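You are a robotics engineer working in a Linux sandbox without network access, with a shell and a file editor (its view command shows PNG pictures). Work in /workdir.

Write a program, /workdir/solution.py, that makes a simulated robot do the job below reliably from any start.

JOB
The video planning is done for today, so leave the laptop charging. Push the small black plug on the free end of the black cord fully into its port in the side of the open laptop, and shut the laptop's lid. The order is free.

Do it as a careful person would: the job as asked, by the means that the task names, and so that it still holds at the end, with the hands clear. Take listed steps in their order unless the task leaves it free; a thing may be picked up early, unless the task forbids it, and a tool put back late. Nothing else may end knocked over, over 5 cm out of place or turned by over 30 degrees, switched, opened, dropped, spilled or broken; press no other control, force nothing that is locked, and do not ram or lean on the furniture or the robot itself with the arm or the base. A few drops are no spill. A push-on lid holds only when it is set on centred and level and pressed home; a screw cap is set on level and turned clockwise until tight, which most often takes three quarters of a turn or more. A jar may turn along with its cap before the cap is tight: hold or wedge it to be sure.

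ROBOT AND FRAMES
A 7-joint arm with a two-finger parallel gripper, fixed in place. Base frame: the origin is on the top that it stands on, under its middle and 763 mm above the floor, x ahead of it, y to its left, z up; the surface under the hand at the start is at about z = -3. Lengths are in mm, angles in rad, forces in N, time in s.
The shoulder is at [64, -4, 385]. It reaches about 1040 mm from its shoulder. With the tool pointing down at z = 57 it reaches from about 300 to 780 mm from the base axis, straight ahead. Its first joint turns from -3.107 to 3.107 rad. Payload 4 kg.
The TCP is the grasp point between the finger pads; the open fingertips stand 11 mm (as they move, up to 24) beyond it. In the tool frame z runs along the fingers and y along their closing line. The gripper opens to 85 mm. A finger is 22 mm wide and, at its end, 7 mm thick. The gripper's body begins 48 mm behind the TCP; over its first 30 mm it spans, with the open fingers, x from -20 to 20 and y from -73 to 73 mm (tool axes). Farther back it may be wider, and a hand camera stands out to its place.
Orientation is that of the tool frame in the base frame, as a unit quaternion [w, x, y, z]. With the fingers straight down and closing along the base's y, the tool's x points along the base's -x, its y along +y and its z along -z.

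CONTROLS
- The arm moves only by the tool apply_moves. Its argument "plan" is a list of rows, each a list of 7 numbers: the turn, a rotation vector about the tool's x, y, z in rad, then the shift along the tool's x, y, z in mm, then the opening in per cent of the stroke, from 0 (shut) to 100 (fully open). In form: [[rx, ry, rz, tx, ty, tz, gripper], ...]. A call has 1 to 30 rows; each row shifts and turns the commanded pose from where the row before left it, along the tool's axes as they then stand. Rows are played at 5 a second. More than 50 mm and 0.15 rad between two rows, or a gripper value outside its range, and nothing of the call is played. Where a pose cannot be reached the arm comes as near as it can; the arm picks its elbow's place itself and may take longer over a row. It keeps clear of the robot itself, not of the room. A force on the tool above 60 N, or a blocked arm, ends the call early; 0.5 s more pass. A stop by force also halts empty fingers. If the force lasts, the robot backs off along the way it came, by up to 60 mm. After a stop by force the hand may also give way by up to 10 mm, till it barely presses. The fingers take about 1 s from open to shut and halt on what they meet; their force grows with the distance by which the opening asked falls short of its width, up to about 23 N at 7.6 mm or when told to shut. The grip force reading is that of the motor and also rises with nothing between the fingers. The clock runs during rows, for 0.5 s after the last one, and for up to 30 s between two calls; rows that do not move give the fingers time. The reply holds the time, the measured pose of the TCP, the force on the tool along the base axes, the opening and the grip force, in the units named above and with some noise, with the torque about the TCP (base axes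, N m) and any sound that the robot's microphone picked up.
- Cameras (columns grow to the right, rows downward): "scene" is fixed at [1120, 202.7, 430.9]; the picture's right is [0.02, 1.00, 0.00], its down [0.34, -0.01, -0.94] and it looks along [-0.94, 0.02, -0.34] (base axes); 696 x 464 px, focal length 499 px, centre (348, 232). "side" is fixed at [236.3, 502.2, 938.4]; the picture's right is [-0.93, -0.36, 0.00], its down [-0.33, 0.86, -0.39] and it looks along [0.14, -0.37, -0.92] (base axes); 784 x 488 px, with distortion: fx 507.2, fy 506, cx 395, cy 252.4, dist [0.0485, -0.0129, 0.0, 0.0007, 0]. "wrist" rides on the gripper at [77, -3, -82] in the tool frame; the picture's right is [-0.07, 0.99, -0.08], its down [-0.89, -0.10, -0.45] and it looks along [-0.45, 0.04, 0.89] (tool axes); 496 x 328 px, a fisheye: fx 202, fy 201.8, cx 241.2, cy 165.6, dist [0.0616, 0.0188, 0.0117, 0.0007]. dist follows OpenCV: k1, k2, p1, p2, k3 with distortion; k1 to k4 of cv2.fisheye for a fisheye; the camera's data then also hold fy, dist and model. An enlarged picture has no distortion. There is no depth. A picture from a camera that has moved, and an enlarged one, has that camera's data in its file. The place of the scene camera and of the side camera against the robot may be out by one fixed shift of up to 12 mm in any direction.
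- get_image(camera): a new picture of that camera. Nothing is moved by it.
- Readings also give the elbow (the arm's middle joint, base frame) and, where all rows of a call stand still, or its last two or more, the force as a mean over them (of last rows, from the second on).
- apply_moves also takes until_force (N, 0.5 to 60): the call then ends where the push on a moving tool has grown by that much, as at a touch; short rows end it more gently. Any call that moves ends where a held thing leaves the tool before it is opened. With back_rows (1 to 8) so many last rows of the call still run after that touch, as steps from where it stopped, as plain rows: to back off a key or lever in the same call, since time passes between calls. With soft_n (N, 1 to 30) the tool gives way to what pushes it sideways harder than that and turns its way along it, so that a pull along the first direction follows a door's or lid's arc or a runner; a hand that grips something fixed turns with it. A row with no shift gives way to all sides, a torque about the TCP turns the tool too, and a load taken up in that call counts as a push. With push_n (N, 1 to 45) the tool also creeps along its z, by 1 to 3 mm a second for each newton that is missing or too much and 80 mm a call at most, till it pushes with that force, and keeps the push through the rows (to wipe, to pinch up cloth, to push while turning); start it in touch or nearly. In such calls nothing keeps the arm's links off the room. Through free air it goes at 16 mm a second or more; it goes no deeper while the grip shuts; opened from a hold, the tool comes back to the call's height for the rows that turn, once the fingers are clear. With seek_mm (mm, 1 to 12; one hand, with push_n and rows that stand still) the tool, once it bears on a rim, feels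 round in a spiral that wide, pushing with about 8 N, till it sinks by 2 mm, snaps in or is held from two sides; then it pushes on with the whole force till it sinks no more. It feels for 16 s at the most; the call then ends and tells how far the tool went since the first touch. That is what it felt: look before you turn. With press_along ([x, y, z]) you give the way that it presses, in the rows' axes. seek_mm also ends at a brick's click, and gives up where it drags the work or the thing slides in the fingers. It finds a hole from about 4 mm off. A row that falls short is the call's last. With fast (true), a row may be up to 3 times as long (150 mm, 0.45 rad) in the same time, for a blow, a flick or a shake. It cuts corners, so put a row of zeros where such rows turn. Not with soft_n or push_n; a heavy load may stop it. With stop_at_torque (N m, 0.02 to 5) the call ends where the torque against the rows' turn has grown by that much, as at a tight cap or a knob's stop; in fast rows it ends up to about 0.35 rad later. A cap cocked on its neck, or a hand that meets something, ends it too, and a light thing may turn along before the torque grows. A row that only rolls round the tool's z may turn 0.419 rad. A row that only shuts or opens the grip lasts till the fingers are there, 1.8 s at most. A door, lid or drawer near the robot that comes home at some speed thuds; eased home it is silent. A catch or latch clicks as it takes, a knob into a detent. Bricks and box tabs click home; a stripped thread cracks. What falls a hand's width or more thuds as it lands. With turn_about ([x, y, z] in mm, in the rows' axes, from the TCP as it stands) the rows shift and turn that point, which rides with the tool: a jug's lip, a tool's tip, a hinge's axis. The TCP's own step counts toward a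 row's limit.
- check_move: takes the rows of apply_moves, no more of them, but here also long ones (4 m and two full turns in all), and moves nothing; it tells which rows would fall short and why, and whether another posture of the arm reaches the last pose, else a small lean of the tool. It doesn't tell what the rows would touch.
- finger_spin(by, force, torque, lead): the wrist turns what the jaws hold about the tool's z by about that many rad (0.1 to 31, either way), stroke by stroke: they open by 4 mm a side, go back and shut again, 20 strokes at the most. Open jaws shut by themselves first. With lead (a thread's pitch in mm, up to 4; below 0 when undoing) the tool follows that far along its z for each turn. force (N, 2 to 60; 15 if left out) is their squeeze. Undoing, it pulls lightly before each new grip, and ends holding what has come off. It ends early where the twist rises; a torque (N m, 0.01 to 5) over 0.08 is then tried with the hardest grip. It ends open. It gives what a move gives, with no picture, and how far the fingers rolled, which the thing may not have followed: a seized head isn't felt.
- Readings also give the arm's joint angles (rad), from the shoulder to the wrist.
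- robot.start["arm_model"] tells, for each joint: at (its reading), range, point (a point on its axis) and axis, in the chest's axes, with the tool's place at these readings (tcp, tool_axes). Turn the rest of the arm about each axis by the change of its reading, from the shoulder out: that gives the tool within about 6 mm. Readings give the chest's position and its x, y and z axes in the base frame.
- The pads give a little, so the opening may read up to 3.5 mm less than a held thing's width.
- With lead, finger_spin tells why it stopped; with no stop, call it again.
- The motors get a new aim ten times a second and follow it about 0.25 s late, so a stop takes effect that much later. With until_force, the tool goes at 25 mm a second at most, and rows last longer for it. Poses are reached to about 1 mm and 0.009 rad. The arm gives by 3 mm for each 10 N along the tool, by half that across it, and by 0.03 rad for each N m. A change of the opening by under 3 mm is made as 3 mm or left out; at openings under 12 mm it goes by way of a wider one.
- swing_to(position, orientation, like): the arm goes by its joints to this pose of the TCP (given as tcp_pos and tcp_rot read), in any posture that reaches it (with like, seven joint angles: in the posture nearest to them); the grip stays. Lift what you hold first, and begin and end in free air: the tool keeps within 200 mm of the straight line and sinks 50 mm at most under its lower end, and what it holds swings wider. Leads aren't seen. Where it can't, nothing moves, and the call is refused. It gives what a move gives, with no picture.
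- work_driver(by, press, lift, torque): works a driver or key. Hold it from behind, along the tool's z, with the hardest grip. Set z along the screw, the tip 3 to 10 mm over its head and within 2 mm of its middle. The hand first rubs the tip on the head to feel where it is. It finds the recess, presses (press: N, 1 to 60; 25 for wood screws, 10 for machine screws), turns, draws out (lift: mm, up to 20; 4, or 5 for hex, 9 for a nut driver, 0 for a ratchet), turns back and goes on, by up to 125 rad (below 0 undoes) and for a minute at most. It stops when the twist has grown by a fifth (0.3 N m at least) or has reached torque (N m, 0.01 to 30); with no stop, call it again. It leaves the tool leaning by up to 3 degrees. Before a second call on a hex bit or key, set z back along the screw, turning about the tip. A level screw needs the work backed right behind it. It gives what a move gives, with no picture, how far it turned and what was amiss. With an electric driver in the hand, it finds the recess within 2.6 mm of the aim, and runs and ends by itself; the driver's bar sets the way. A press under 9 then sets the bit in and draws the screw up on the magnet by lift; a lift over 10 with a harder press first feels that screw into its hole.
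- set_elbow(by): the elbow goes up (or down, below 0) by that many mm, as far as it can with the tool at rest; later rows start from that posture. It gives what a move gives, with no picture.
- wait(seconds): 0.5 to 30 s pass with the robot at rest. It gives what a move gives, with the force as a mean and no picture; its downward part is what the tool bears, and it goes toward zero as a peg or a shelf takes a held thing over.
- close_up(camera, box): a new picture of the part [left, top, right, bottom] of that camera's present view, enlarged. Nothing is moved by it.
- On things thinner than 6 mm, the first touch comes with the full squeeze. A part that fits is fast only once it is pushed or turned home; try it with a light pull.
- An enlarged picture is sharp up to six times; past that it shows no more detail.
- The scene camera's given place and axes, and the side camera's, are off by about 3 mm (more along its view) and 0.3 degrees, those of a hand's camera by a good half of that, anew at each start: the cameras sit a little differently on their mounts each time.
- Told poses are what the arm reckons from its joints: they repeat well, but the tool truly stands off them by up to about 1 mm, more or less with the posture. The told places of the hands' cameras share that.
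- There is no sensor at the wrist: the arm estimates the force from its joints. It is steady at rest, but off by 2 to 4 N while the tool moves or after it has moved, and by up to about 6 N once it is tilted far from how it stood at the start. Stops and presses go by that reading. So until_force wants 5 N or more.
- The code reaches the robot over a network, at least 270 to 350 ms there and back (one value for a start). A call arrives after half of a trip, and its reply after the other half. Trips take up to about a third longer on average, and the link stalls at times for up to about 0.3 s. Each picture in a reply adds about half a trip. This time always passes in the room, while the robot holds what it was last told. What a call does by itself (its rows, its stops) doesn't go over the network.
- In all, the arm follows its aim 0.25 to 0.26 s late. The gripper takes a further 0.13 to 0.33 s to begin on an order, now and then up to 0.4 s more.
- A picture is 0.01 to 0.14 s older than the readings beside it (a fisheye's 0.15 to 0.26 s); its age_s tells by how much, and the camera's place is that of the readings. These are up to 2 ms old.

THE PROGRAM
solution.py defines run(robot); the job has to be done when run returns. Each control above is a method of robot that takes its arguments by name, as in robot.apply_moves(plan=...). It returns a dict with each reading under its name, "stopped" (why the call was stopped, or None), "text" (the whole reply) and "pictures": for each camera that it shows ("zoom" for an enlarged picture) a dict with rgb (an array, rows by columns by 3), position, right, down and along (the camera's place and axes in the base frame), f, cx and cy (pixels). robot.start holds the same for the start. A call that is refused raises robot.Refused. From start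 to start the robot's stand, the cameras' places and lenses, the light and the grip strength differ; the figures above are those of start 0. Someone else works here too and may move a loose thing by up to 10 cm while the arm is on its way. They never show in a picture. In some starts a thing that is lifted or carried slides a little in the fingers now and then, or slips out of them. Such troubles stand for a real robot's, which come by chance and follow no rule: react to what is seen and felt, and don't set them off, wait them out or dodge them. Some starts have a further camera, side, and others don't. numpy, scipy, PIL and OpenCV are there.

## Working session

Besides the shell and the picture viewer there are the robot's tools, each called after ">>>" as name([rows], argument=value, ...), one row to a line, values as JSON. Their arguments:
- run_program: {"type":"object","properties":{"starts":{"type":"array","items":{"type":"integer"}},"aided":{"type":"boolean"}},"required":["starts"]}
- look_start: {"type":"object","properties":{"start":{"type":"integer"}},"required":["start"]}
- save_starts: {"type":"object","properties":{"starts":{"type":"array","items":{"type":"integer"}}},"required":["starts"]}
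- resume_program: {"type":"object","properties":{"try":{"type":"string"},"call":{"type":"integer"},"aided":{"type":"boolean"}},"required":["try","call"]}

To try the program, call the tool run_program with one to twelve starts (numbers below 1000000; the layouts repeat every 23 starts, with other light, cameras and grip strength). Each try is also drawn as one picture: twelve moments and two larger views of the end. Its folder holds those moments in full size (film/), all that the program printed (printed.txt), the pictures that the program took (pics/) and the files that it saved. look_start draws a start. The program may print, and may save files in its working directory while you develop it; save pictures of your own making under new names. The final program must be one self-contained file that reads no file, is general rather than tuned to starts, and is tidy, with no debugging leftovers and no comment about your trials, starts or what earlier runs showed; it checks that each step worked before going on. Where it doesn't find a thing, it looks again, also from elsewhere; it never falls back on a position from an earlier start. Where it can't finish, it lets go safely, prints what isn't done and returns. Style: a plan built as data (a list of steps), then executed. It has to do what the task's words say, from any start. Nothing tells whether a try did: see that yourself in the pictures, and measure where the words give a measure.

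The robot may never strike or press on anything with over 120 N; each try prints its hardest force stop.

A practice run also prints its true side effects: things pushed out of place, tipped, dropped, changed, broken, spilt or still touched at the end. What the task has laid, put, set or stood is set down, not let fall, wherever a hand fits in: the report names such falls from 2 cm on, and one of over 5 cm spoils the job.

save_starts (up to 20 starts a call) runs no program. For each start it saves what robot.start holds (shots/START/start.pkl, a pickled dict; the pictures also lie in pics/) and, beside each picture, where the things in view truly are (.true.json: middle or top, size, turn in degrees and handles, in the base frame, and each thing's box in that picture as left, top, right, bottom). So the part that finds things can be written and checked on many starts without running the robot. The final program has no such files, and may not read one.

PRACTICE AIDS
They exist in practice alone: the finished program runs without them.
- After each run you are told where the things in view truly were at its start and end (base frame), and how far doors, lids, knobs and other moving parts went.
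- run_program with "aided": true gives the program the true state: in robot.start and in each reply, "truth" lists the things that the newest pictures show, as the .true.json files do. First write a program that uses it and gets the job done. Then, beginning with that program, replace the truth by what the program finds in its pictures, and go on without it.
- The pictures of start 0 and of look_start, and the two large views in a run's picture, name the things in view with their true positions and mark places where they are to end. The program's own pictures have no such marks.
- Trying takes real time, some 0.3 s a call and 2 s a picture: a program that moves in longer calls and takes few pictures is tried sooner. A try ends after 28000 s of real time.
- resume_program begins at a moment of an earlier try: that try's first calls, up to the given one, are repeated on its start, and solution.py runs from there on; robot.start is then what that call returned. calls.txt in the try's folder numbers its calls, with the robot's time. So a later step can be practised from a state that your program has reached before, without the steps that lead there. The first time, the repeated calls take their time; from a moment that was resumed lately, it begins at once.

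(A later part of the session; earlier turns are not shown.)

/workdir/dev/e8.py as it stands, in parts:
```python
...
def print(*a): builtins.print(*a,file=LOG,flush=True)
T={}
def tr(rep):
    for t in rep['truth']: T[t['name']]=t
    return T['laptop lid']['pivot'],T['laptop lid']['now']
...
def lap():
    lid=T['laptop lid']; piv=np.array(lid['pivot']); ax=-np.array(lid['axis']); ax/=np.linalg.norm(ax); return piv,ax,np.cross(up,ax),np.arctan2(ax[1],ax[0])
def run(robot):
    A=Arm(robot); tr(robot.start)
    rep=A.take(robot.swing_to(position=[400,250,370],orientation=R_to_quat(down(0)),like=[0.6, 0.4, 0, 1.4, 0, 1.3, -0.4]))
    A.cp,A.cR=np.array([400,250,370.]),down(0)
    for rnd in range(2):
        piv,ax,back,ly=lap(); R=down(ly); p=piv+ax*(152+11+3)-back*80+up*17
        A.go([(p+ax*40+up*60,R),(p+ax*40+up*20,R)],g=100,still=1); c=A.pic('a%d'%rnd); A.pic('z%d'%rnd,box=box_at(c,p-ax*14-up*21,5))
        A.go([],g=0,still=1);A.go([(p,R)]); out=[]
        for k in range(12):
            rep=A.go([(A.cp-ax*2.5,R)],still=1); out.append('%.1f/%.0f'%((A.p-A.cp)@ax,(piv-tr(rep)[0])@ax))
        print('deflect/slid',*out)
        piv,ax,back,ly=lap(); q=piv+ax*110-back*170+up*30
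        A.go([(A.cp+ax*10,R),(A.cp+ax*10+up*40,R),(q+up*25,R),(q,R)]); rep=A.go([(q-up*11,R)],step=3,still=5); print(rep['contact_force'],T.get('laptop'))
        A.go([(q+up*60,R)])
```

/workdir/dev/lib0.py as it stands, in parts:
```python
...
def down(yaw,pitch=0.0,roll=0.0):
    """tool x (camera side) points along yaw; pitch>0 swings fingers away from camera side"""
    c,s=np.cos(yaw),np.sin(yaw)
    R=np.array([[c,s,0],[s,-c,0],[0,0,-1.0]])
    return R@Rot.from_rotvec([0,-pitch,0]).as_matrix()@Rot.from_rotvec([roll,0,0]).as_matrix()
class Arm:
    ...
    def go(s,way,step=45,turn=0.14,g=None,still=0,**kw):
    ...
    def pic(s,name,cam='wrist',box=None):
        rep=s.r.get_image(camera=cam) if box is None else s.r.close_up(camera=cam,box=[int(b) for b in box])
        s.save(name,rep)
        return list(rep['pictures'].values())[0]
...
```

```bash
cd /workdir; cat runs/010_start*/log.txt
```

```text
deflect/slid -0.2/0 0.5/0 0.4/2 0.2/4 -0.1/7 0.6/8 0.2/11 -0.2/13 0.5/15 0.3/18 0.2/20 0.2/22
[-2.0, -0.2, 12.0] None
deflect/slid 0.1/0 0.4/0 0.1/3 0.3/5 -0.4/7 0.3/9 -0.3/12 0.5/14 0.2/16 0.2/18 -0.3/20 0.7/22
[-2.4, -1.7, 12.2] None
deflect/slid -0.1/0 2.2/0 2.9/1 3.1/3 3.3/5 3.6/7 3.8/9 3.8/11 3.8/13 4.0/15 3.8/17 3.5/19
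[-3.1, -2.1, 15.3] None
deflect/slid 0.1/0 1.2/0 1.9/2 2.9/3 2.7/5 2.5/8 3.7/9 3.2/11 2.6/14 3.3/15 3.2/18 3.1/20
[-2.4, -2.4, 15.2] None
deflect/slid 0.2/0 0.4/0 2.8/0 5.2/0 6.1/1 6.3/3 5.6/7 6.1/8 6.3/10 5.9/13 6.3/15 6.7/17
[-2.0, -2.2, 15.1] None
deflect/slid -0.6/0 0.6/0 2.9/0 4.8/1 5.2/3 5.7/4 5.3/7 5.4/9 5.2/12 6.1/13 6.0/16 6.2/18
[-2.3, -1.4, 14.9] None
```

```bash
cd /workdir
python3 - <<'E'
s=open('dev/e8.py').read()
i=s.index('    for rnd in')
s=s[:i]+'''    piv,ax,back,ly=lap(); R=down(ly); p=piv+ax*(152+11+3)-back*80+up*17
    A.go([(p+ax*40+up*60,R),(p+ax*10+up*20,R),(p,R)],g=0); out=[]
    for k in range(5):
        rep=A.go([(A.cp-ax*2.5,R)],still=1); out.append('%.1f/%.0f'%((A.p-A.cp)@ax,(piv-tr(rep)[0])@ax))
    print('deflect/slid',*out)
    piv,ax,back,ly=lap(); a0=T['laptop lid']['now']; R=down(ly+np.pi/2)
    at=lambda a,r: piv+r*(-back*np.cos(np.radians(a))+up*np.sin(np.radians(a)))
    A.go([(A.cp+ax*10,down(ly)),(A.cp+up*280,down(ly)),(at(a0,212)+back*35+up*110,R)],g=0)
    A.go([(at(a0,212)+back*25,R)])
    way=[(at(a,212)+back*16 if a>=90 else at(a,187)+(back*np.sin(np.radians(a))+up*np.cos(np.radians(a)))*5+back*11+up*24,R) for a in [115,103,91,78,65,52]]
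    for w in way: w[0][2]=min(w[0][2],A.cp[2]+10)
    rep=A.go(way,step=49.9); print(piv,tr(rep))
'''
open('dev/e9.py','w').write(s)
E
cat dev/lib0.py dev/e9.py > solution.py
```

```text
(no output)
```

>>> run_program(starts=[1,24,47,3], aided=true)

```text
start 1: the program ran to its end; ended at 28 s after 10 calls; force stops 0; side effects: laptop was pushed out of place; the hand isn't clear of laptop lid; picture: runs/011_start1/film.png
truly, at the start (base frame, mm): charging plug middle [633.0, 260.0, -4.0], turned 56.0 degrees; laptop lid middle [394.0, 380.0, 82.0], turned to 127.4 degrees (shut 0.0, open 127.0); delete key middle [446.0, 198.0, 2.0], slid to -0.0 (shut 0.0, open 1.0); left arrow key middle [464.0, 196.0, 2.0], slid to -0.0 (shut 0.0, open 1.0); full stop key middle [443.0, 217.0, 2.0], slid to -0.0 (shut 0.0, open 1.0); slash key middle [462.0, 214.0, 2.0], slid to -0.0 (shut 0.0, open 1.0); right alt key middle [424.0, 200.0, 2.0], slid to -0.0 (shut 0.0, open 1.0); comma key middle [424.0, 219.0, 2.0], slid to -0.0 (shut 0.0, open 1.0); semicolon key middle [454.0, 234.0, 2.0], slid to -0.0 (shut 0.0, open 1.0); up arrow key middle [484.0, 198.0, 2.0], slid to -0.0 (shut 0.0, open 1.0); down arrow key middle [483.0, 189.0, 2.0], slid to -0.0 (shut 0.0, open 1.0); l key middle [436.0, 236.0, 2.0], slid to -0.0 (shut 0.0, open 1.0); quote key middle [473.0, 232.0, 2.0], slid to -0.0 (shut 0.0, open 1.0); right shift key middle [492.0, 211.0, 2.0], slid to -0.0 (shut 0.0, open 1.0); m key middle [405.0, 221.0, 2.0], slid to -0.0 (shut 0.0, open 1.0); k key middle [417.0, 238.0, 2.0], slid to -0.0 (shut 0.0, open 1.0)
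truly, at the end (base frame, mm): charging plug middle [633.0, 260.0, -4.0], turned 56.0 degrees; laptop lid middle [359.0, 140.0, 84.0], turned to 125.9 degrees (shut 0.0, open 127.0); backup key middle [343.0, 56.0, 2.0], slid to -0.0 (shut 0.0, open 1.0); eject key middle [362.0, 54.0, 2.0], slid to -0.0 (shut 0.0, open 1.0); save key middle [324.0, 59.0, 2.0], slid to -0.0 (shut 0.0, open 1.0); play key middle [380.0, 51.0, 2.0], slid to -0.0 (shut 0.0, open 1.0); page forward key middle [305.0, 61.0, 2.0], slid to -0.0 (shut 0.0, open 1.0); mark key middle [399.0, 48.0, 2.0], slid to -0.0 (shut 0.0, open 1.0); page back key middle [286.0, 64.0, 2.0], slid to -0.0 (shut 0.0, open 1.0); seven key middle [350.0, 41.0, 2.0], slid to -0.0 (shut 0.0, open 1.0); six key middle [331.0, 44.0, 2.0], slid to -0.0 (shut 0.0, open 1.0); mute key middle [418.0, 46.0, 2.0], slid to -0.0 (shut 0.0, open 1.0); eight key middle [369.0, 38.0, 2.0], slid to -0.0 (shut 0.0, open 1.0); five key middle [313.0, 46.0, 2.0], slid to -0.0 (shut 0.0, open 1.0); bright key middle [267.0, 67.0, 2.0], slid to -0.0 (shut 0.0, open 1.0); nine key middle [388.0, 36.0, 2.0], slid to -0.0 (shut 0.0, open 1.0)
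truly, parts that move: laptop lid turns from 0 (shut) to 127 (open) degrees: 127.4 at the start, 125.9 to 127.4 on the way, 125.9 at the end; delete key slides from 0 (shut) to 1 (open) mm: -0 at the start, -0 to -0 on the way, -0 at the end; left arrow key slides from 0 (shut) to 1 (open) mm: -0 at the start, -0 to -0 on the way, -0 at the end; full stop key slides from 0 (shut) to 1 (open) mm: -0 at the start, -0 to -0 on the way, -0 at the end; slash key slides from 0 (shut) to 1 (open) mm: -0 at the start, -0 to -0 on the way, -0 at the end; right alt key slides from 0 (shut) to 1 (open) mm: -0 at the start, -0 to -0 on the way, -0 at the end; comma key slides from 0 (shut) to 1 (open) mm: -0 at the start, -0 to -0 on the way, -0 at the end; semicolon key slides from 0 (shut) to 1 (open) mm: -0 at the start, -0 to -0 on the way, -0 at the end

start 24: the program ran to its end; ended at 25 s after 10 calls; force stops 0; side effects: the hand isn't clear of laptop lid; picture: runs/011_start24/film.png
truly, at the start (base frame, mm): charging plug middle [633.0, 260.0, -4.0], turned 57.0 degrees; laptop lid middle [394.0, 380.0, 82.0], turned to 127.4 degrees (shut 0.0, open 127.0); escape key middle [262.0, 307.0, 2.0], slid to -0.0 (shut 0.0, open 1.0); backtick key middle [256.0, 293.0, 2.0], slid to -0.0 (shut 0.0, open 1.0); one key middle [274.0, 291.0, 2.0], slid to -0.0 (shut 0.0, open 1.0); tab key middle [258.0, 275.0, 2.0], slid to -0.0 (shut 0.0, open 1.0); february calendar sheet middle [26.0, 324.0, -9.0], its own corners [[-129.0, 226.0, -9.0], [167.0, 207.0, -8.0], [181.0, 423.0, -9.0], [-115.0, 442.0, -9.0]], 100% lying open; dim key middle [286.0, 304.0, 2.0], slid to -0.0 (shut 0.0, open 1.0); paris notebook cover middle [16.0, 286.0,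 5.0], turned to -0.0 degrees (shut 0.0, open 180.0); january calendar sheet middle [19.0, 320.0, -8.0], its own corners [[-133.0, 217.0, -8.0], [164.0, 207.0, -8.0], [171.0, 423.0, -8.0], [-126.0, 433.0, -8.0]], 100% lying open; caps lock key middle [259.0, 256.0, 2.0], slid to -0.0 (shut 0.0, open 1.0); two key middle [293.0, 289.0, 2.0], slid to -0.0 (shut 0.0, open 1.0); bright key middle [304.0, 302.0, 2.0], slid to -0.0 (shut 0.0, open 1.0); q key middle [282.0, 272.0, 2.0], slid to -0.0 (shut 0.0, open 1.0); paris notebook middle [5.0, 287.0, 1.0], turned -9.0 degrees; left shift key middle [261.0, 237.0, 2.0], slid to -0.0 (shut 0.0, open 1.0)
truly, at the end (base frame, mm): charging plug middle [633.0, 260.0, -4.0], turned 57.0 degrees; laptop lid middle [378.0, 251.0, 87.0], turned to 51.1 degrees (shut 0.0, open 127.0); space key middle [363.0, 207.0, 2.0], slid to -0.0 (shut 0.0, open 1.0); n key middle [384.0, 223.0, 2.0], slid to -0.0 (shut 0.0, open 1.0); b key middle [365.0, 225.0, 2.0], slid to -0.0 (shut 0.0, open 1.0); h key middle [377.0, 243.0, 2.0], slid to -0.0 (shut 0.0, open 1.0); m key middle [403.0, 221.0, 2.0], slid to -0.0 (shut 0.0, open 1.0); v key middle [346.0, 227.0, 2.0], slid to -0.0 (shut 0.0, open 1.0); j key middle [396.0, 240.0, 2.0], slid to -0.0 (shut 0.0, open 1.0); g key middle [358.0, 245.0, 2.0], slid to -0.0 (shut 0.0, open 1.0); laptop middle [373.0, 210.0, -3.0], turned -7.0 degrees; k key middle [415.0, 238.0, 2.0], slid to -0.0 (shut 0.0, open 1.0); comma key middle [422.0, 219.0, 2.0], slid to -0.0 (shut 0.0, open 1.0); f key middle [339.0, 247.0, 2.0], slid to -0.0 (shut 0.0, open 1.0); y key middle [374.0, 261.0, 2.0], slid to -0.0 (shut 0.0, open 1.0); c key middle [328.0, 230.0, 2.0], slid to -0.0 (shut 0.0, open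 1.0)
truly, parts that move: laptop lid turns from 0 (shut) to 127 (open) degrees: 127.4 at the start, 51.1 to 127.4 on the way, 51.1 at the end; escape key slides from 0 (shut) to 1 (open) mm: -0 at the start, -0 to -0 on the way, -0 at the end; backtick key slides from 0 (shut) to 1 (open) mm: -0 at the start, -0 to -0 on the way, -0 at the end; one key slides from 0 (shut) to 1 (open) mm: -0 at the start, -0 to -0 on the way, -0 at the end; tab key slides from 0 (shut) to 1 (open) mm: -0 at the start, -0 to -0 on the way, -0 at the end; dim key slides from 0 (shut) to 1 (open) mm: -0 at the start, -0 to -0 on the way, -0 at the end; paris notebook cover turns from 0 (shut) to 180 (open) degrees: -0 at the start, -0 to -0 on the way, -0 at the end; caps lock key slides from 0 (shut) to 1 (open) mm: -0 at the start, -0 to -0 on the way, -0 at the end

start 47: the program ran to its end; ended at 26 s after 10 calls; force stops 0; side effects: laptop was pushed out of place; laptop lid is still touched; picture: runs/011_start47/film.png
truly, at the start (base frame, mm): charging plug middle [633.0, 260.0, -4.0], turned 56.0 degrees; laptop lid middle [394.0, 380.0, 82.0], turned to 127.4 degrees (shut 0.0, open 127.0); dim key middle [286.0, 304.0, 2.0], slid to -0.0 (shut 0.0, open 1.0); escape key middle [262.0, 307.0, 2.0], slid to -0.0 (shut 0.0, open 1.0); bright key middle [304.0, 302.0, 2.0], slid to -0.0 (shut 0.0, open 1.0); page back key middle [323.0, 300.0, 2.0], slid to -0.0 (shut 0.0, open 1.0); one key middle [274.0, 291.0, 2.0], slid to -0.0 (shut 0.0, open 1.0); two key middle [293.0, 289.0, 2.0], slid to -0.0 (shut 0.0, open 1.0); backtick key middle [256.0, 293.0, 2.0], slid to -0.0 (shut 0.0, open 1.0); three key middle [312.0, 287.0, 2.0],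 slid to -0.0 (shut 0.0, open 1.0); page forward key middle [342.0, 298.0, 2.0], slid to -0.0 (shut 0.0, open 1.0); four key middle [331.0, 285.0, 2.0], slid to -0.0 (shut 0.0, open 1.0); q key middle [282.0, 272.0, 2.0], slid to -0.0 (shut 0.0, open 1.0); tab key middle [258.0, 275.0, 2.0], slid to -0.0 (shut 0.0, open 1.0); w key middle [301.0, 270.0, 2.0], slid to -0.0 (shut 0.0, open 1.0); e key middle [320.0, 268.0, 2.0], slid to -0.0 (shut 0.0, open 1.0)
truly, at the end (base frame, mm): charging plug middle [633.0, 260.0, -4.0], turned 56.0 degrees; laptop lid middle [365.0, 151.0, 90.0], turned to 119.7 degrees (shut 0.0, open 127.0); backup key middle [352.0, 76.0, 2.0], slid to -0.0 (shut 0.0, open 1.0); eject key middle [371.0, 73.0, 2.0], slid to -0.0 (shut 0.0, open 1.0); save key middle [333.0, 78.0, 2.0], slid to -0.0 (shut 0.0, open 1.0); play key middle [390.0, 71.0, 2.0], slid to -0.0 (shut 0.0, open 1.0); page forward key middle [314.0, 80.0, 2.0], slid to -0.0 (shut 0.0, open 1.0); mark key middle [409.0, 69.0, 2.0], slid to -0.0 (shut 0.0, open 1.0); page back key middle [295.0, 82.0, 2.0], slid to -0.0 (shut 0.0, open 1.0); seven key middle [360.0, 60.0, 2.0], slid to -0.0 (shut 0.0, open 1.0); six key middle [341.0, 63.0, 2.0], slid to -0.0 (shut 0.0, open 1.0); eight key middle [379.0, 58.0, 2.0], slid to -0.0 (shut 0.0, open 1.0); five key middle [322.0, 65.0, 2.0], slid to -0.0 (shut 0.0, open 1.0); mute key middle [428.0, 67.0, 2.0], slid to -0.0 (shut 0.0, open 1.0); bright key middle [277.0, 84.0, 2.0], slid to -0.0 (shut 0.0, open 1.0); nine key middle [398.0, 56.0, 2.0], slid to -0.0 (shut 0.0, open 1.0)
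truly, parts that move: laptop lid turns from 0 (shut) to 127 (open) degrees: 127.4 at the start, 119.7 to 127.4 on the way, 119.7 at the end; dim key slides from 0 (shut) to 1 (open) mm: -0 at the start, -0 to -0 on the way, -0 at the end; escape key slides from 0 (shut) to 1 (open) mm: -0 at the start, -0 to -0 on the way, -0 at the end; bright key slides from 0 (shut) to 1 (open) mm: -0 at the start, -0 to -0 on the way, -0 at the end; page back key slides from 0 (shut) to 1 (open) mm: -0 at the start, -0 to -0 on the way, -0 at the end; one key slides from 0 (shut) to 1 (open) mm: -0 at the start, -0 to -0 on the way, -0 at the end; two key slides from 0 (shut) to 1 (open) mm: -0 at the start, -0 to -0 on the way, -0 at the end; backtick key slides from 0 (shut) to 1 (open) mm: -0 at the start, -0 to -0 on the way, -0 at the end

start 3: the program ran to its end; ended at 28 s after 10 calls; force stops 0; side effects: none; picture: runs/011_start3/film.png
truly, at the start (base frame, mm): charging plug middle [581.0, 336.0, -1.0], turned 45.0 degrees; laptop lid middle [312.0, 429.0, 85.0], turned to 127.4 degrees (shut 0.0, open 127.0); sealed hardener bottle middle [460.0, 13.0, 69.0], turned -96.0 degrees; lid middle [674.0, 176.0, 0.0], turned 19.0 degrees; usb stick middle [609.0, 246.0, -2.0], turned 17.0 degrees; lid middle [722.0, 181.0, 0.0], turned -1.0 degrees; right arrow key middle [444.0, 257.0, 5.0], slid to -0.0 (shut 0.0, open 1.0); felt pen middle [656.0, 234.0, -1.0], turned 19.0 degrees; down arrow key middle [425.0, 252.0, 5.0], slid to -0.0 (shut 0.0, open 1.0); up arrow key middle [425.0, 261.0, 5.0], slid to -0.0 (shut 0.0, open 1.0); left arrow key middle [406.0, 256.0, 5.0], slid to -0.0 (shut 0.0, open 1.0)
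truly, at the end (base frame, mm): charging plug middle [581.0, 336.0, -1.0], turned 45.0 degrees; laptop lid middle [309.0, 301.0, 90.0], turned to 51.5 degrees (shut 0.0, open 127.0); space key middle [299.0, 255.0, 5.0], slid to -0.0 (shut 0.0, open 1.0); b key middle [299.0, 274.0, 5.0], slid to -0.0 (shut 0.0, open 1.0); n key middle [318.0, 274.0, 5.0], slid to -0.0 (shut 0.0, open 1.0); h key middle [309.0, 292.0, 5.0], slid to -0.0 (shut 0.0, open 1.0); v key middle [280.0, 274.0, 5.0], slid to -0.0 (shut 0.0, open 1.0); m key middle [337.0, 274.0, 5.0], slid to -0.0 (shut 0.0, open 1.0); g key middle [290.0, 292.0, 5.0], slid to -0.0 (shut 0.0, open 1.0); j key middle [328.0, 292.0, 5.0], slid to -0.0 (shut 0.0, open 1.0); laptop middle [309.0, 259.0, 0.0], turned 0.0 degrees; f key middle [271.0, 292.0, 5.0], slid to -0.0 (shut 0.0, open 1.0); y key middle [304.0, 311.0, 5.0], slid to -0.0 (shut 0.0, open 1.0); k key middle [347.0, 292.0, 5.0], slid to -0.0 (shut 0.0, open 1.0); c key middle [261.0, 273.0, 5.0], slid to -0.0 (shut 0.0, open 1.0); comma key middle [356.0, 274.0, 5.0], slid to -0.0 (shut 0.0, open 1.0)
truly, parts that move: laptop lid turns from 0 (shut) to 127 (open) degrees: 127.4 at the start, 51.5 to 127.4 on the way, 51.5 at the end; right arrow key slides from 0 (shut) to 1 (open) mm: -0 at the start, -0 to -0 on the way, -0 at the end; down arrow key slides from 0 (shut) to 1 (open) mm: -0 at the start, -0 to -0 on the way, -0 at the end; up arrow key slides from 0 (shut) to 1 (open) mm: -0 at the start, -0 to -0 on the way, -0 at the end; left arrow key slides from 0 (shut) to 1 (open) mm: -0 at the start, -0 to -0 on the way, -0 at the end; delete key slides from 0 (shut) to 1 (open) mm: -0 at the start, -0 to -0 on the way, -0 at the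 end; slash key slides from 0 (shut) to 1 (open) mm: -0 at the start, -0 to -0 on the way, -0 at the end; full stop key slides from 0 (shut) to 1 (open) mm: -0 at the start, -0 to -0 on the way, -0 at the end
```

```bash
cd /workdir; tail runs/011_start*/log.txt
```

```text
==> runs/011_start1/log.txt <==
deflect/slid 0.1/0 0.3/0 -0.2/3 -0.1/5 0.7/6
[381. 314.   2.] ([350.0, 75.0, 2.0], 125.9)

==> runs/011_start24/log.txt <==
deflect/slid 0.0/0 1.6/0 4.0/0 6.1/0 6.7/2
[385. 312.   2.] ([385.0, 312.0, 2.0], 51.1)

==> runs/011_start3/log.txt <==
deflect/slid -0.2/0 2.2/0 2.8/1 3.0/3 3.4/5
[308. 363.   4.] ([308.0, 363.0, 4.0], 51.6)

==> runs/011_start47/log.txt <==
deflect/slid 0.3/0 1.4/0 3.2/1 3.6/3 2.9/6
[381. 313.   2.] ([359.0, 94.0, 2.0], 119.8)
```

```bash
cd /workdir
python3 - <<'E'
s=open('dev/e8.py').read()
i=s.index('    for rnd in')
s=s[:i]+'''    piv,ax,back,ly=lap(); a0=T['laptop lid']['now']; rad=np.radians; L=211
    u=lambda a: -back*np.cos(rad(a))+up*np.sin(rad(a))
    n=lambda a: back*np.sin(rad(a))+up*np.cos(rad(a))
    Rt=lambda b,lean=0.3: Rot.from_rotvec(ax*rad(90-b)).as_matrix()@down(ly,-lean)
    c0=piv-ax*20
    grip=lambda a,d: (c0+u(a)*(L-d)+n(a)*4.3-Rt(a)[:,2]*24,Rt(a))
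    def rep_(tag,rep): print(tag,np.round(A.p-A.cp,1),np.round(Rot.from_matrix(A.cR.T@A.R).as_rotvec(),3),rep['contact_force'],rep['wrist_torque'][0],rep['grip_width'],rep['stopped'],rep.get('heard'),tr(rep))
    rep=A.go([(grip(a0,-40)[0]+up*50,Rt(a0)),grip(a0,-40),grip(a0,46)],g=60); print(rep['joint angles'],rep['elbow']); rep_('in',rep)
    rep_('shut',A.go([],g=0,still=1))
    for a in [120,105,90,70,48]:
        b=a0 if a==120 else last
        rep_(a,A.go([grip(x,47) for x in np.linspace(b,a,int((b-a)/3)+2)[1:]])); last=a
        if a==90: A.pic('mid')
    w=36
    def fork(a,b):
        ph=rad(b-a); d=min(46,(w-3-6*np.cos(ph))/max(1e-3,np.sin(ph))); R=Rt(b,0.3*(90-b)/42)
        B=c0+u(a)*(L-d)+n(a)*7.3
        return B-R@[0,-w/2,23.5],R
    rep_('open',A.go([],g=w/.85,still=1))
    rep_('turn',A.go([fork(48,b) for b in np.linspace(52,90,8)]))
    rep_('fork',A.go([fork(a,90) for a in np.linspace(45,22,8)]))
    R=down(ly); tip=lambda a:(c0+u(a)*160+n(a)*7.3+back*7+up*24.5,R)
    A.go([(A.cp+up*25,R),(tip(22)[0]+up*20,R)]); A.go([],g=0,still=1)
    rep_('press',A.go([tip(a) for a in np.linspace(22,4,8)]))
    rep_('home',A.go([tip(-5)],step=3,until_force=8))
    A.go([(A.cp+up*150,R)])
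'''
open('dev/e10.py','w').write(s)
E
cat dev/lib0.py dev/e10.py > solution.py
```

```text
(no output)
```

>>> run_program(starts=[1,47,10], aided=true)

```text
start 1: the program ran to its end; ended at 42 s after 17 calls; force stops 0; side effects: none; picture: runs/012_start1/film.png
truly, at the start (base frame, mm): charging plug middle [633.0, 260.0, -4.0], turned 56.0 degrees; laptop lid middle [394.0, 380.0, 82.0], turned to 127.4 degrees (shut 0.0, open 127.0); delete key middle [446.0, 198.0, 2.0], slid to -0.0 (shut 0.0, open 1.0); left arrow key middle [464.0, 196.0, 2.0], slid to -0.0 (shut 0.0, open 1.0); full stop key middle [443.0, 217.0, 2.0], slid to -0.0 (shut 0.0, open 1.0); slash key middle [462.0, 214.0, 2.0], slid to -0.0 (shut 0.0, open 1.0); right alt key middle [424.0, 200.0, 2.0], slid to -0.0 (shut 0.0, open 1.0); comma key middle [424.0, 219.0, 2.0], slid to -0.0 (shut 0.0, open 1.0); semicolon key middle [454.0, 234.0, 2.0], slid to -0.0 (shut 0.0, open 1.0); up arrow key middle [484.0, 198.0, 2.0], slid to -0.0 (shut 0.0, open 1.0); down arrow key middle [483.0, 189.0, 2.0], slid to -0.0 (shut 0.0, open 1.0); l key middle [436.0, 236.0, 2.0], slid to -0.0 (shut 0.0, open 1.0); quote key middle [473.0, 232.0, 2.0], slid to -0.0 (shut 0.0, open 1.0); right shift key middle [492.0, 211.0, 2.0], slid to -0.0 (shut 0.0, open 1.0); m key middle [405.0, 221.0, 2.0], slid to -0.0 (shut 0.0, open 1.0); k key middle [417.0, 238.0, 2.0], slid to -0.0 (shut 0.0, open 1.0)
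truly, at the end (base frame, mm): charging plug middle [633.0, 260.0, -4.0], turned 56.0 degrees; laptop lid middle [376.0, 206.0, 7.0], turned to -0.0 degrees (shut 0.0, open 127.0); v key middle [349.0, 226.0, 2.0], slid to -0.0 (shut 0.0, open 1.0); b key middle [368.0, 224.0, 2.0], slid to -0.0 (shut 0.0, open 1.0); g key middle [361.0, 243.0, 2.0], slid to -0.0 (shut 0.0, open 1.0); space key middle [366.0, 205.0, 2.0], slid to -0.0 (shut 0.0, open 1.0); f key middle [342.0, 245.0, 2.0], slid to -0.0 (shut 0.0, open 1.0); c key middle [331.0, 228.0, 2.0], slid to -0.0 (shut 0.0, open 1.0); h key middle [380.0, 241.0, 2.0], slid to -0.0 (shut 0.0, open 1.0); n key middle [387.0, 221.0, 2.0], slid to -0.0 (shut 0.0, open 1.0); t key middle [358.0, 262.0, 2.0], slid to -0.0 (shut 0.0, open 1.0); y key middle [377.0, 260.0, 2.0], slid to -0.0 (shut 0.0, open 1.0); d key middle [323.0, 247.0, 2.0], slid to -0.0 (shut 0.0, open 1.0); j key middle [399.0, 239.0, 2.0], slid to -0.0 (shut 0.0, open 1.0); r key middle [340.0, 264.0, 2.0], slid to -0.0 (shut 0.0, open 1.0); x key middle [312.0, 230.0, 2.0], slid to -0.0 (shut 0.0, open 1.0)
truly, parts that move: laptop lid turns from 0 (shut) to 127 (open) degrees: 127.4 at the start, -0 to 127.4 on the way, -0 at the end; delete key slides from 0 (shut) to 1 (open) mm: -0 at the start, -0 to -0 on the way, -0 at the end; left arrow key slides from 0 (shut) to 1 (open) mm: -0 at the start, -0 to -0 on the way, -0 at the end; full stop key slides from 0 (shut) to 1 (open) mm: -0 at the start, -0 to -0 on the way, -0 at the end; slash key slides from 0 (shut) to 1 (open) mm: -0 at the start, -0 to -0 on the way, -0 at the end; right alt key slides from 0 (shut) to 1 (open) mm: -0 at the start, -0 to -0 on the way, -0 at the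 end; comma key slides from 0 (shut) to 1 (open) mm: -0 at the start, -0 to -0 on the way, -0 at the end; semicolon key slides from 0 (shut) to 1 (open) mm: -0 at the start, -0 to -0 on the way, -0 at the end

start 47: the program ran to its end; ended at 40 s after 17 calls; force stops 0; side effects: none; picture: runs/012_start47/film.png
truly, at the start (base frame, mm): charging plug middle [633.0, 260.0, -4.0], turned 56.0 degrees; laptop lid middle [394.0, 380.0, 82.0], turned to 127.4 degrees (shut 0.0, open 127.0); dim key middle [286.0, 304.0, 2.0], slid to -0.0 (shut 0.0, open 1.0); escape key middle [262.0, 307.0, 2.0], slid to -0.0 (shut 0.0, open 1.0); bright key middle [304.0, 302.0, 2.0], slid to -0.0 (shut 0.0, open 1.0); page back key middle [323.0, 300.0, 2.0], slid to -0.0 (shut 0.0, open 1.0); one key middle [274.0, 291.0, 2.0], slid to -0.0 (shut 0.0, open 1.0); two key middle [293.0, 289.0, 2.0], slid to -0.0 (shut 0.0, open 1.0); backtick key middle [256.0, 293.0, 2.0], slid to -0.0 (shut 0.0, open 1.0); three key middle [312.0, 287.0, 2.0], slid to -0.0 (shut 0.0, open 1.0); page forward key middle [342.0, 298.0, 2.0], slid to -0.0 (shut 0.0, open 1.0); four key middle [331.0, 285.0, 2.0], slid to -0.0 (shut 0.0, open 1.0); q key middle [282.0, 272.0, 2.0], slid to -0.0 (shut 0.0, open 1.0); tab key middle [258.0, 275.0, 2.0], slid to -0.0 (shut 0.0, open 1.0); w key middle [301.0, 270.0, 2.0], slid to -0.0 (shut 0.0, open 1.0); e key middle [320.0, 268.0, 2.0], slid to -0.0 (shut 0.0, open 1.0)
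truly, at the end (base frame, mm): charging plug middle [633.0, 260.0, -4.0], turned 56.0 degrees; laptop lid middle [375.0, 208.0, 7.0], turned to -0.0 degrees (shut 0.0, open 127.0); v key middle [349.0, 227.0, 2.0], slid to -0.0 (shut 0.0, open 1.0); b key middle [367.0, 225.0, 2.0], slid to -0.0 (shut 0.0, open 1.0); g key middle [360.0, 244.0, 2.0], slid to -0.0 (shut 0.0, open 1.0); space key middle [365.0, 207.0, 2.0], slid to -0.0 (shut 0.0, open 1.0); f key middle [341.0, 247.0, 2.0], slid to -0.0 (shut 0.0, open 1.0); h key middle [379.0, 242.0, 2.0], slid to -0.0 (shut 0.0, open 1.0); c key middle [330.0, 229.0, 2.0], slid to -0.0 (shut 0.0, open 1.0); n key middle [386.0, 223.0, 2.0], slid to -0.0 (shut 0.0, open 1.0); t key middle [357.0, 263.0, 2.0], slid to -0.0 (shut 0.0, open 1.0); y key middle [376.0, 261.0, 2.0], slid to -0.0 (shut 0.0, open 1.0); d key middle [322.0, 249.0, 2.0], slid to -0.0 (shut 0.0, open 1.0); j key middle [398.0, 240.0, 2.0], slid to -0.0 (shut 0.0, open 1.0); r key middle [339.0, 265.0, 2.0], slid to -0.0 (shut 0.0, open 1.0); x key middle [311.0, 231.0, 2.0], slid to -0.0 (shut 0.0, open 1.0)
truly, parts that move: laptop lid turns from 0 (shut) to 127 (open) degrees: 127.4 at the start, -0 to 127.4 on the way, -0 at the end; dim key slides from 0 (shut) to 1 (open) mm: -0 at the start, -0 to -0 on the way, -0 at the end; escape key slides from 0 (shut) to 1 (open) mm: -0 at the start, -0 to -0 on the way, -0 at the end; bright key slides from 0 (shut) to 1 (open) mm: -0 at the start, -0 to -0 on the way, -0 at the end; page back key slides from 0 (shut) to 1 (open) mm: -0 at the start, -0 to -0 on the way, -0 at the end; one key slides from 0 (shut) to 1 (open) mm: -0 at the start, -0 to -0 on the way, -0 at the end; two key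 slides from 0 (shut) to 1 (open) mm: -0 at the start, -0 to -0 on the way, -0 at the end; backtick key slides from 0 (shut) to 1 (open) mm: -0 at the start, -0 to -0 on the way, -0 at the end

start 10: the program ran to its end; ended at 42 s after 17 calls; force stops 0; side effects: none; picture: runs/012_start10/film.png
truly, at the start (base frame, mm): charging plug middle [606.0, 331.0, 3.0], turned 153.0 degrees; laptop lid middle [302.0, 458.0, 89.0], turned to 127.4 degrees (shut 0.0, open 127.0); escape key middle [182.0, 367.0, 10.0], slid to -0.0 (shut 0.0, open 1.0); dim key middle [205.0, 367.0, 10.0], slid to -0.0 (shut 0.0, open 1.0); backtick key middle [177.0, 352.0, 10.0], slid to -0.0 (shut 0.0, open 1.0); one key middle [196.0, 353.0, 10.0], slid to -0.0 (shut 0.0, open 1.0); bright key middle [224.0, 368.0, 10.0], slid to -0.0 (shut 0.0, open 1.0); two key middle [215.0, 354.0, 10.0], slid to -0.0 (shut 0.0, open 1.0); tab key middle [183.0, 334.0, 10.0], slid to -0.0 (shut 0.0, open 1.0); page back key middle [243.0, 369.0, 10.0], slid to -0.0 (shut 0.0, open 1.0); q key middle [207.0, 335.0, 10.0], slid to -0.0 (shut 0.0, open 1.0); three key middle [234.0, 354.0, 10.0], slid to -0.0 (shut 0.0, open 1.0); w key middle [226.0, 336.0, 10.0], slid to -0.0 (shut 0.0, open 1.0); caps lock key middle [186.0, 316.0, 10.0], slid to -0.0 (shut 0.0, open 1.0); page forward key middle [262.0, 369.0, 10.0], slid to -0.0 (shut 0.0, open 1.0); four key middle [253.0, 355.0, 10.0], slid to -0.0 (shut 0.0, open 1.0)
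truly, at the end (base frame, mm): charging plug middle [606.0, 331.0, 3.0], turned 153.0 degrees; laptop lid middle [302.0, 458.0, 89.0], turned to 127.4 degrees (shut 0.0, open 127.0); space key middle [299.0, 283.0, 10.0], slid to -0.0 (shut 0.0, open 1.0); b key middle [298.0, 301.0, 10.0], slid to -0.0 (shut 0.0, open 1.0); v key middle [279.0, 301.0, 10.0], slid to -0.0 (shut 0.0, open 1.0); n key middle [317.0, 302.0, 10.0], slid to -0.0 (shut 0.0, open 1.0); g key middle [288.0, 319.0, 10.0], slid to -0.0 (shut 0.0, open 1.0); h key middle [307.0, 320.0, 10.0], slid to -0.0 (shut 0.0, open 1.0); c key middle [260.0, 300.0, 10.0], slid to -0.0 (shut 0.0, open 1.0); f key middle [269.0, 319.0, 10.0], slid to -0.0 (shut 0.0, open 1.0); m key middle [336.0, 303.0, 10.0], slid to -0.0 (shut 0.0, open 1.0); j key middle [326.0, 321.0, 10.0], slid to -0.0 (shut 0.0, open 1.0); y key middle [302.0, 338.0, 10.0], slid to -0.0 (shut 0.0, open 1.0); t key middle [283.0, 338.0, 10.0], slid to -0.0 (shut 0.0, open 1.0); d key middle [250.0, 318.0, 10.0], slid to -0.0 (shut 0.0, open 1.0); x key middle [241.0, 299.0, 10.0], slid to -0.0 (shut 0.0, open 1.0)
truly, parts that move: laptop lid turns from 0 (shut) to 127 (open) degrees: 127.4 at the start, 127.4 to 127.4 on the way, 127.4 at the end; escape key slides from 0 (shut) to 1 (open) mm: -0 at the start, -0 to -0 on the way, -0 at the end; dim key slides from 0 (shut) to 1 (open) mm: -0 at the start, -0 to -0 on the way, -0 at the end; backtick key slides from 0 (shut) to 1 (open) mm: -0 at the start, -0 to -0 on the way, -0 at the end; one key slides from 0 (shut) to 1 (open) mm: -0 at the start, -0 to -0 on the way, -0 at the end; bright key slides from 0 (shut) to 1 (open) mm: -0 at the start, -0 to -0 on the way, -0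 at the end; two key slides from 0 (shut) to 1 (open) mm: -0 at the start, -0 to -0 on the way, -0 at the end; tab key slides from 0 (shut) to 1 (open) mm: -0 at the start, -0 to -0 on the way, -0 at the end
```

```bash
cd /workdir; tail -n 20 runs/012_start*/log.txt | cut -c1-170
```

```text
==> runs/012_start1/log.txt <==
[1.274, 1.199, 0.216, 0.89, 0.278, 1.587, -1.22] [179.9, 374.1, 537.0]
in [-0.3 -0.4  0.8] [ 0.001 -0.003 -0.001] [-1.0, -1.4, 2.4] 0.34 51.3 None None ([387.0, 312.0, 2.0], 127.4)
shut [ 0.1  0.3 -1.2] [ 0.001 -0.     0.002] [-0.7, 0.7, 2.2] 0.32 4.3 None None ([387.0, 312.0, 2.0], 127.1)
120 [-0.1  0.8 -0.6] [0.005 0.002 0.001] [-0.7, 3.1, -0.9] 0.23 4.3 None None ([387.0, 312.0, 2.0], 119.8)
105 [-0.4  0.8 -0.2] [ 0.004  0.004 -0.   ] [-2.3, 3.3, -0.1] 0.13 4.3 None None ([387.0, 312.0, 2.0], 104.9)
90 [-0.  -0.5 -0. ] [0.003 0.005 0.001] [0.1, -0.2, 2.3] 0.37 4.3 None None ([387.0, 312.0, 2.0], 89.5)
70 [ 0.2 -0.5  0.4] [0.004 0.003 0.001] [-1.0, 0.1, 0.3] -0.23 4.3 None None ([388.0, 312.0, 2.0], 69.8)
48 [ 5.9 51.4 32.3] [-0.316  0.007 -0.097] [2.4, -1.5, 3.9] -0.12 4.3 None None ([388.0, 311.0, 2.0], 66.9)
open [ 5.5 51.5 31.9] [-0.316  0.003 -0.095] [0.6, 0.7, 0.9] -0.18 35.9 None None ([388.0, 311.0, 2.0], 66.9)
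turn [ 5.3 56.5 32.9] [-0.332 -0.002  0.001] [-0.4, 1.2, 0.6] -0.23 35.9 None None ([388.0, 311.0, 2.0], 66.9)
fork [ 3.9 40.5 52.8] [-0.33  -0.002  0.003] [-1.1, -0.2, 1.3] 0.04 35.9 None None ([388.0, 311.0, 2.0], 41.7)
press [ 2.  21.8 47.2] [-0.33  -0.002  0.001] [-1.0, 0.6, 0.0] -0.18 0.0 None None ([388.0, 311.0, 2.0], 23.6)
home [ 1.2 13.9 48.5] [-0.33  -0.002  0.001] [-2.2, 0.6, 0.5] -0.22 0.0 None None ([388.0, 311.0, 2.0], 9.3)

==> runs/012_start10/log.txt <==
[1.473, 1.248, 0.569, 0.328, -0.026, 2.053, -1.025] [106.0, 398.0, 515.2]
in [  5.5  30.9 123.8] [ 0.049 -0.016  0.008] [0.7, 0.5, 0.9] -0.18 51.1 None None ([304.0, 390.0, 9.0], 127.4)
shut [  5.5  30.9 123.8] [ 0.049 -0.016  0.008] [0.8, 0.6, 0.8] -0.19 0.0 None None ([304.0, 390.0, 9.0], 127.4)
120 [  5.3  30.4 123.4] [ 0.05  -0.017  0.009] [-1.5, 1.5, -1.0] -0.33 0.0 None None ([304.0, 390.0, 9.0], 127.4)
105 [  6.1  28.7 120.5] [ 0.05  -0.017  0.014] [-0.8, -0.6, -0.6] 0.0 0.0 None None ([304.0, 390.0, 9.0], 127.4)
90 [  5.5  28.9 118.5] [ 0.046 -0.014  0.021] [-1.4, 0.3, -0.2] -0.13 0.0 None None ([304.0, 390.0, 9.0], 127.4)
70 [  5.8  28.9 115.6] [ 0.047 -0.01   0.022] [-0.1, -0.2, 1.5] -0.1 0.0 None None ([304.0, 390.0, 9.0], 127.4)
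48 [  4.7  49.5 127.2] [-0.08  -0.013 -0.011] [-0.1, 1.0, 0.5] -0.15 0.0 None None ([304.0, 390.0, 9.0], 127.4)
open [  4.5  49.4 127. ] [-0.083 -0.013 -0.011] [0.0, 1.0, 0.6] -0.15 36.0 None None ([304.0, 390.0, 9.0], 127.4)
turn [  5.2  50.  127.8] [-0.082 -0.01   0.002] [-0.4, 1.4, -1.3] -0.36 36.0 None None ([304.0, 390.0, 9.0], 127.4)
fork [  4.3  45.6 131.7] [-0.08  -0.012 -0.   ] [0.5, -0.1, 0.2] -0.16 36.0 None None ([304.0, 390.0, 9.0], 127.4)
press [  3.5  41.5 129.7] [-0.076 -0.022 -0.   ] [0.4, 1.0, 1.4] -0.22 0.0 None None ([304.0, 390.0, 9.0], 127.4)
home [  2.8  40.  130.1] [-0.076 -0.022 -0.   ] [-1.0, -1.2, 0.7] 0.04 0.0 None None ([304.0, 390.0, 9.0], 127.4)

==> runs/012_start47/log.txt <==
[1.269, 1.199, 0.199, 0.89, 0.291, 1.588, -1.232] [182.1, 372.9, 536.0]
in [0.  0.2 0.1] [ 0.    -0.003  0.003] [-1.0, -0.3, 0.3] -0.07 51.2 None None ([387.0, 312.0, 2.0], 127.4)
shut [ 0.   0.3 -0.8] [ 0.002 -0.002  0.002] [-0.4, 1.7, 0.5] 0.05 4.3 None None ([387.0, 312.0, 2.0], 127.2)
120 [-0.4  1.4 -0.1] [ 0.003 -0.     0.002] [-0.3, 4.2, -1.0] -0.04 4.3 None None ([387.0, 312.0, 2.0], 120.1)
105 [-0.4  0.7  0.2] [0.006 0.002 0.002] [0.4, 3.1, 1.6] 0.12 4.3 None None ([387.0, 312.0, 2.0], 105.0)
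90 [-0.6  0.3  0.5] [0.002 0.005 0.003] [-3.4, 2.0, 1.7] 0.02 4.3 None None ([387.0, 312.0, 2.0], 89.9)
70 [-1.2 -0.7  0.5] [0.001 0.004 0.004] [-1.4, 0.6, 3.5] -0.27 4.3 None None ([387.0, 312.0, 2.0], 69.7)
48 [ 4.5 52.  32.5] [-0.313 -0.002 -0.095] [-0.7, 0.9, 4.4] 0.13 4.3 None None ([387.0, 312.0, 2.0], 66.8)
open [ 5.3 52.  31.8] [-0.315 -0.004 -0.095] [0.2, -0.5, 1.2] 0.1 36.0 None None ([387.0, 312.0, 2.0], 66.6)
turn [ 5.8 56.3 32.6] [-0.334  0.     0.001] [1.1, -0.7, 0.4] 0.16 36.0 None None ([387.0, 312.0, 2.0], 66.6)
fork [ 4.5 39.7 52.9] [-0.334  0.002  0.003] [-0.4, 0.2, 1.4] 0.03 36.0 None None ([387.0, 312.0, 2.0], 41.1)
press [ 2.6 21.8 47.2] [-0.334  0.002  0.001] [0.4, 0.1, 1.0] 0.05 0.0 None None ([387.0, 312.0, 2.0], 23.4)
home [ 0.7 13.2 48.4] [-0.334  0.002  0.001] [-0.4, 0.7, 1.6] 0.04 0.0 None None ([387.0, 312.0, 2.0], 9.4)
```

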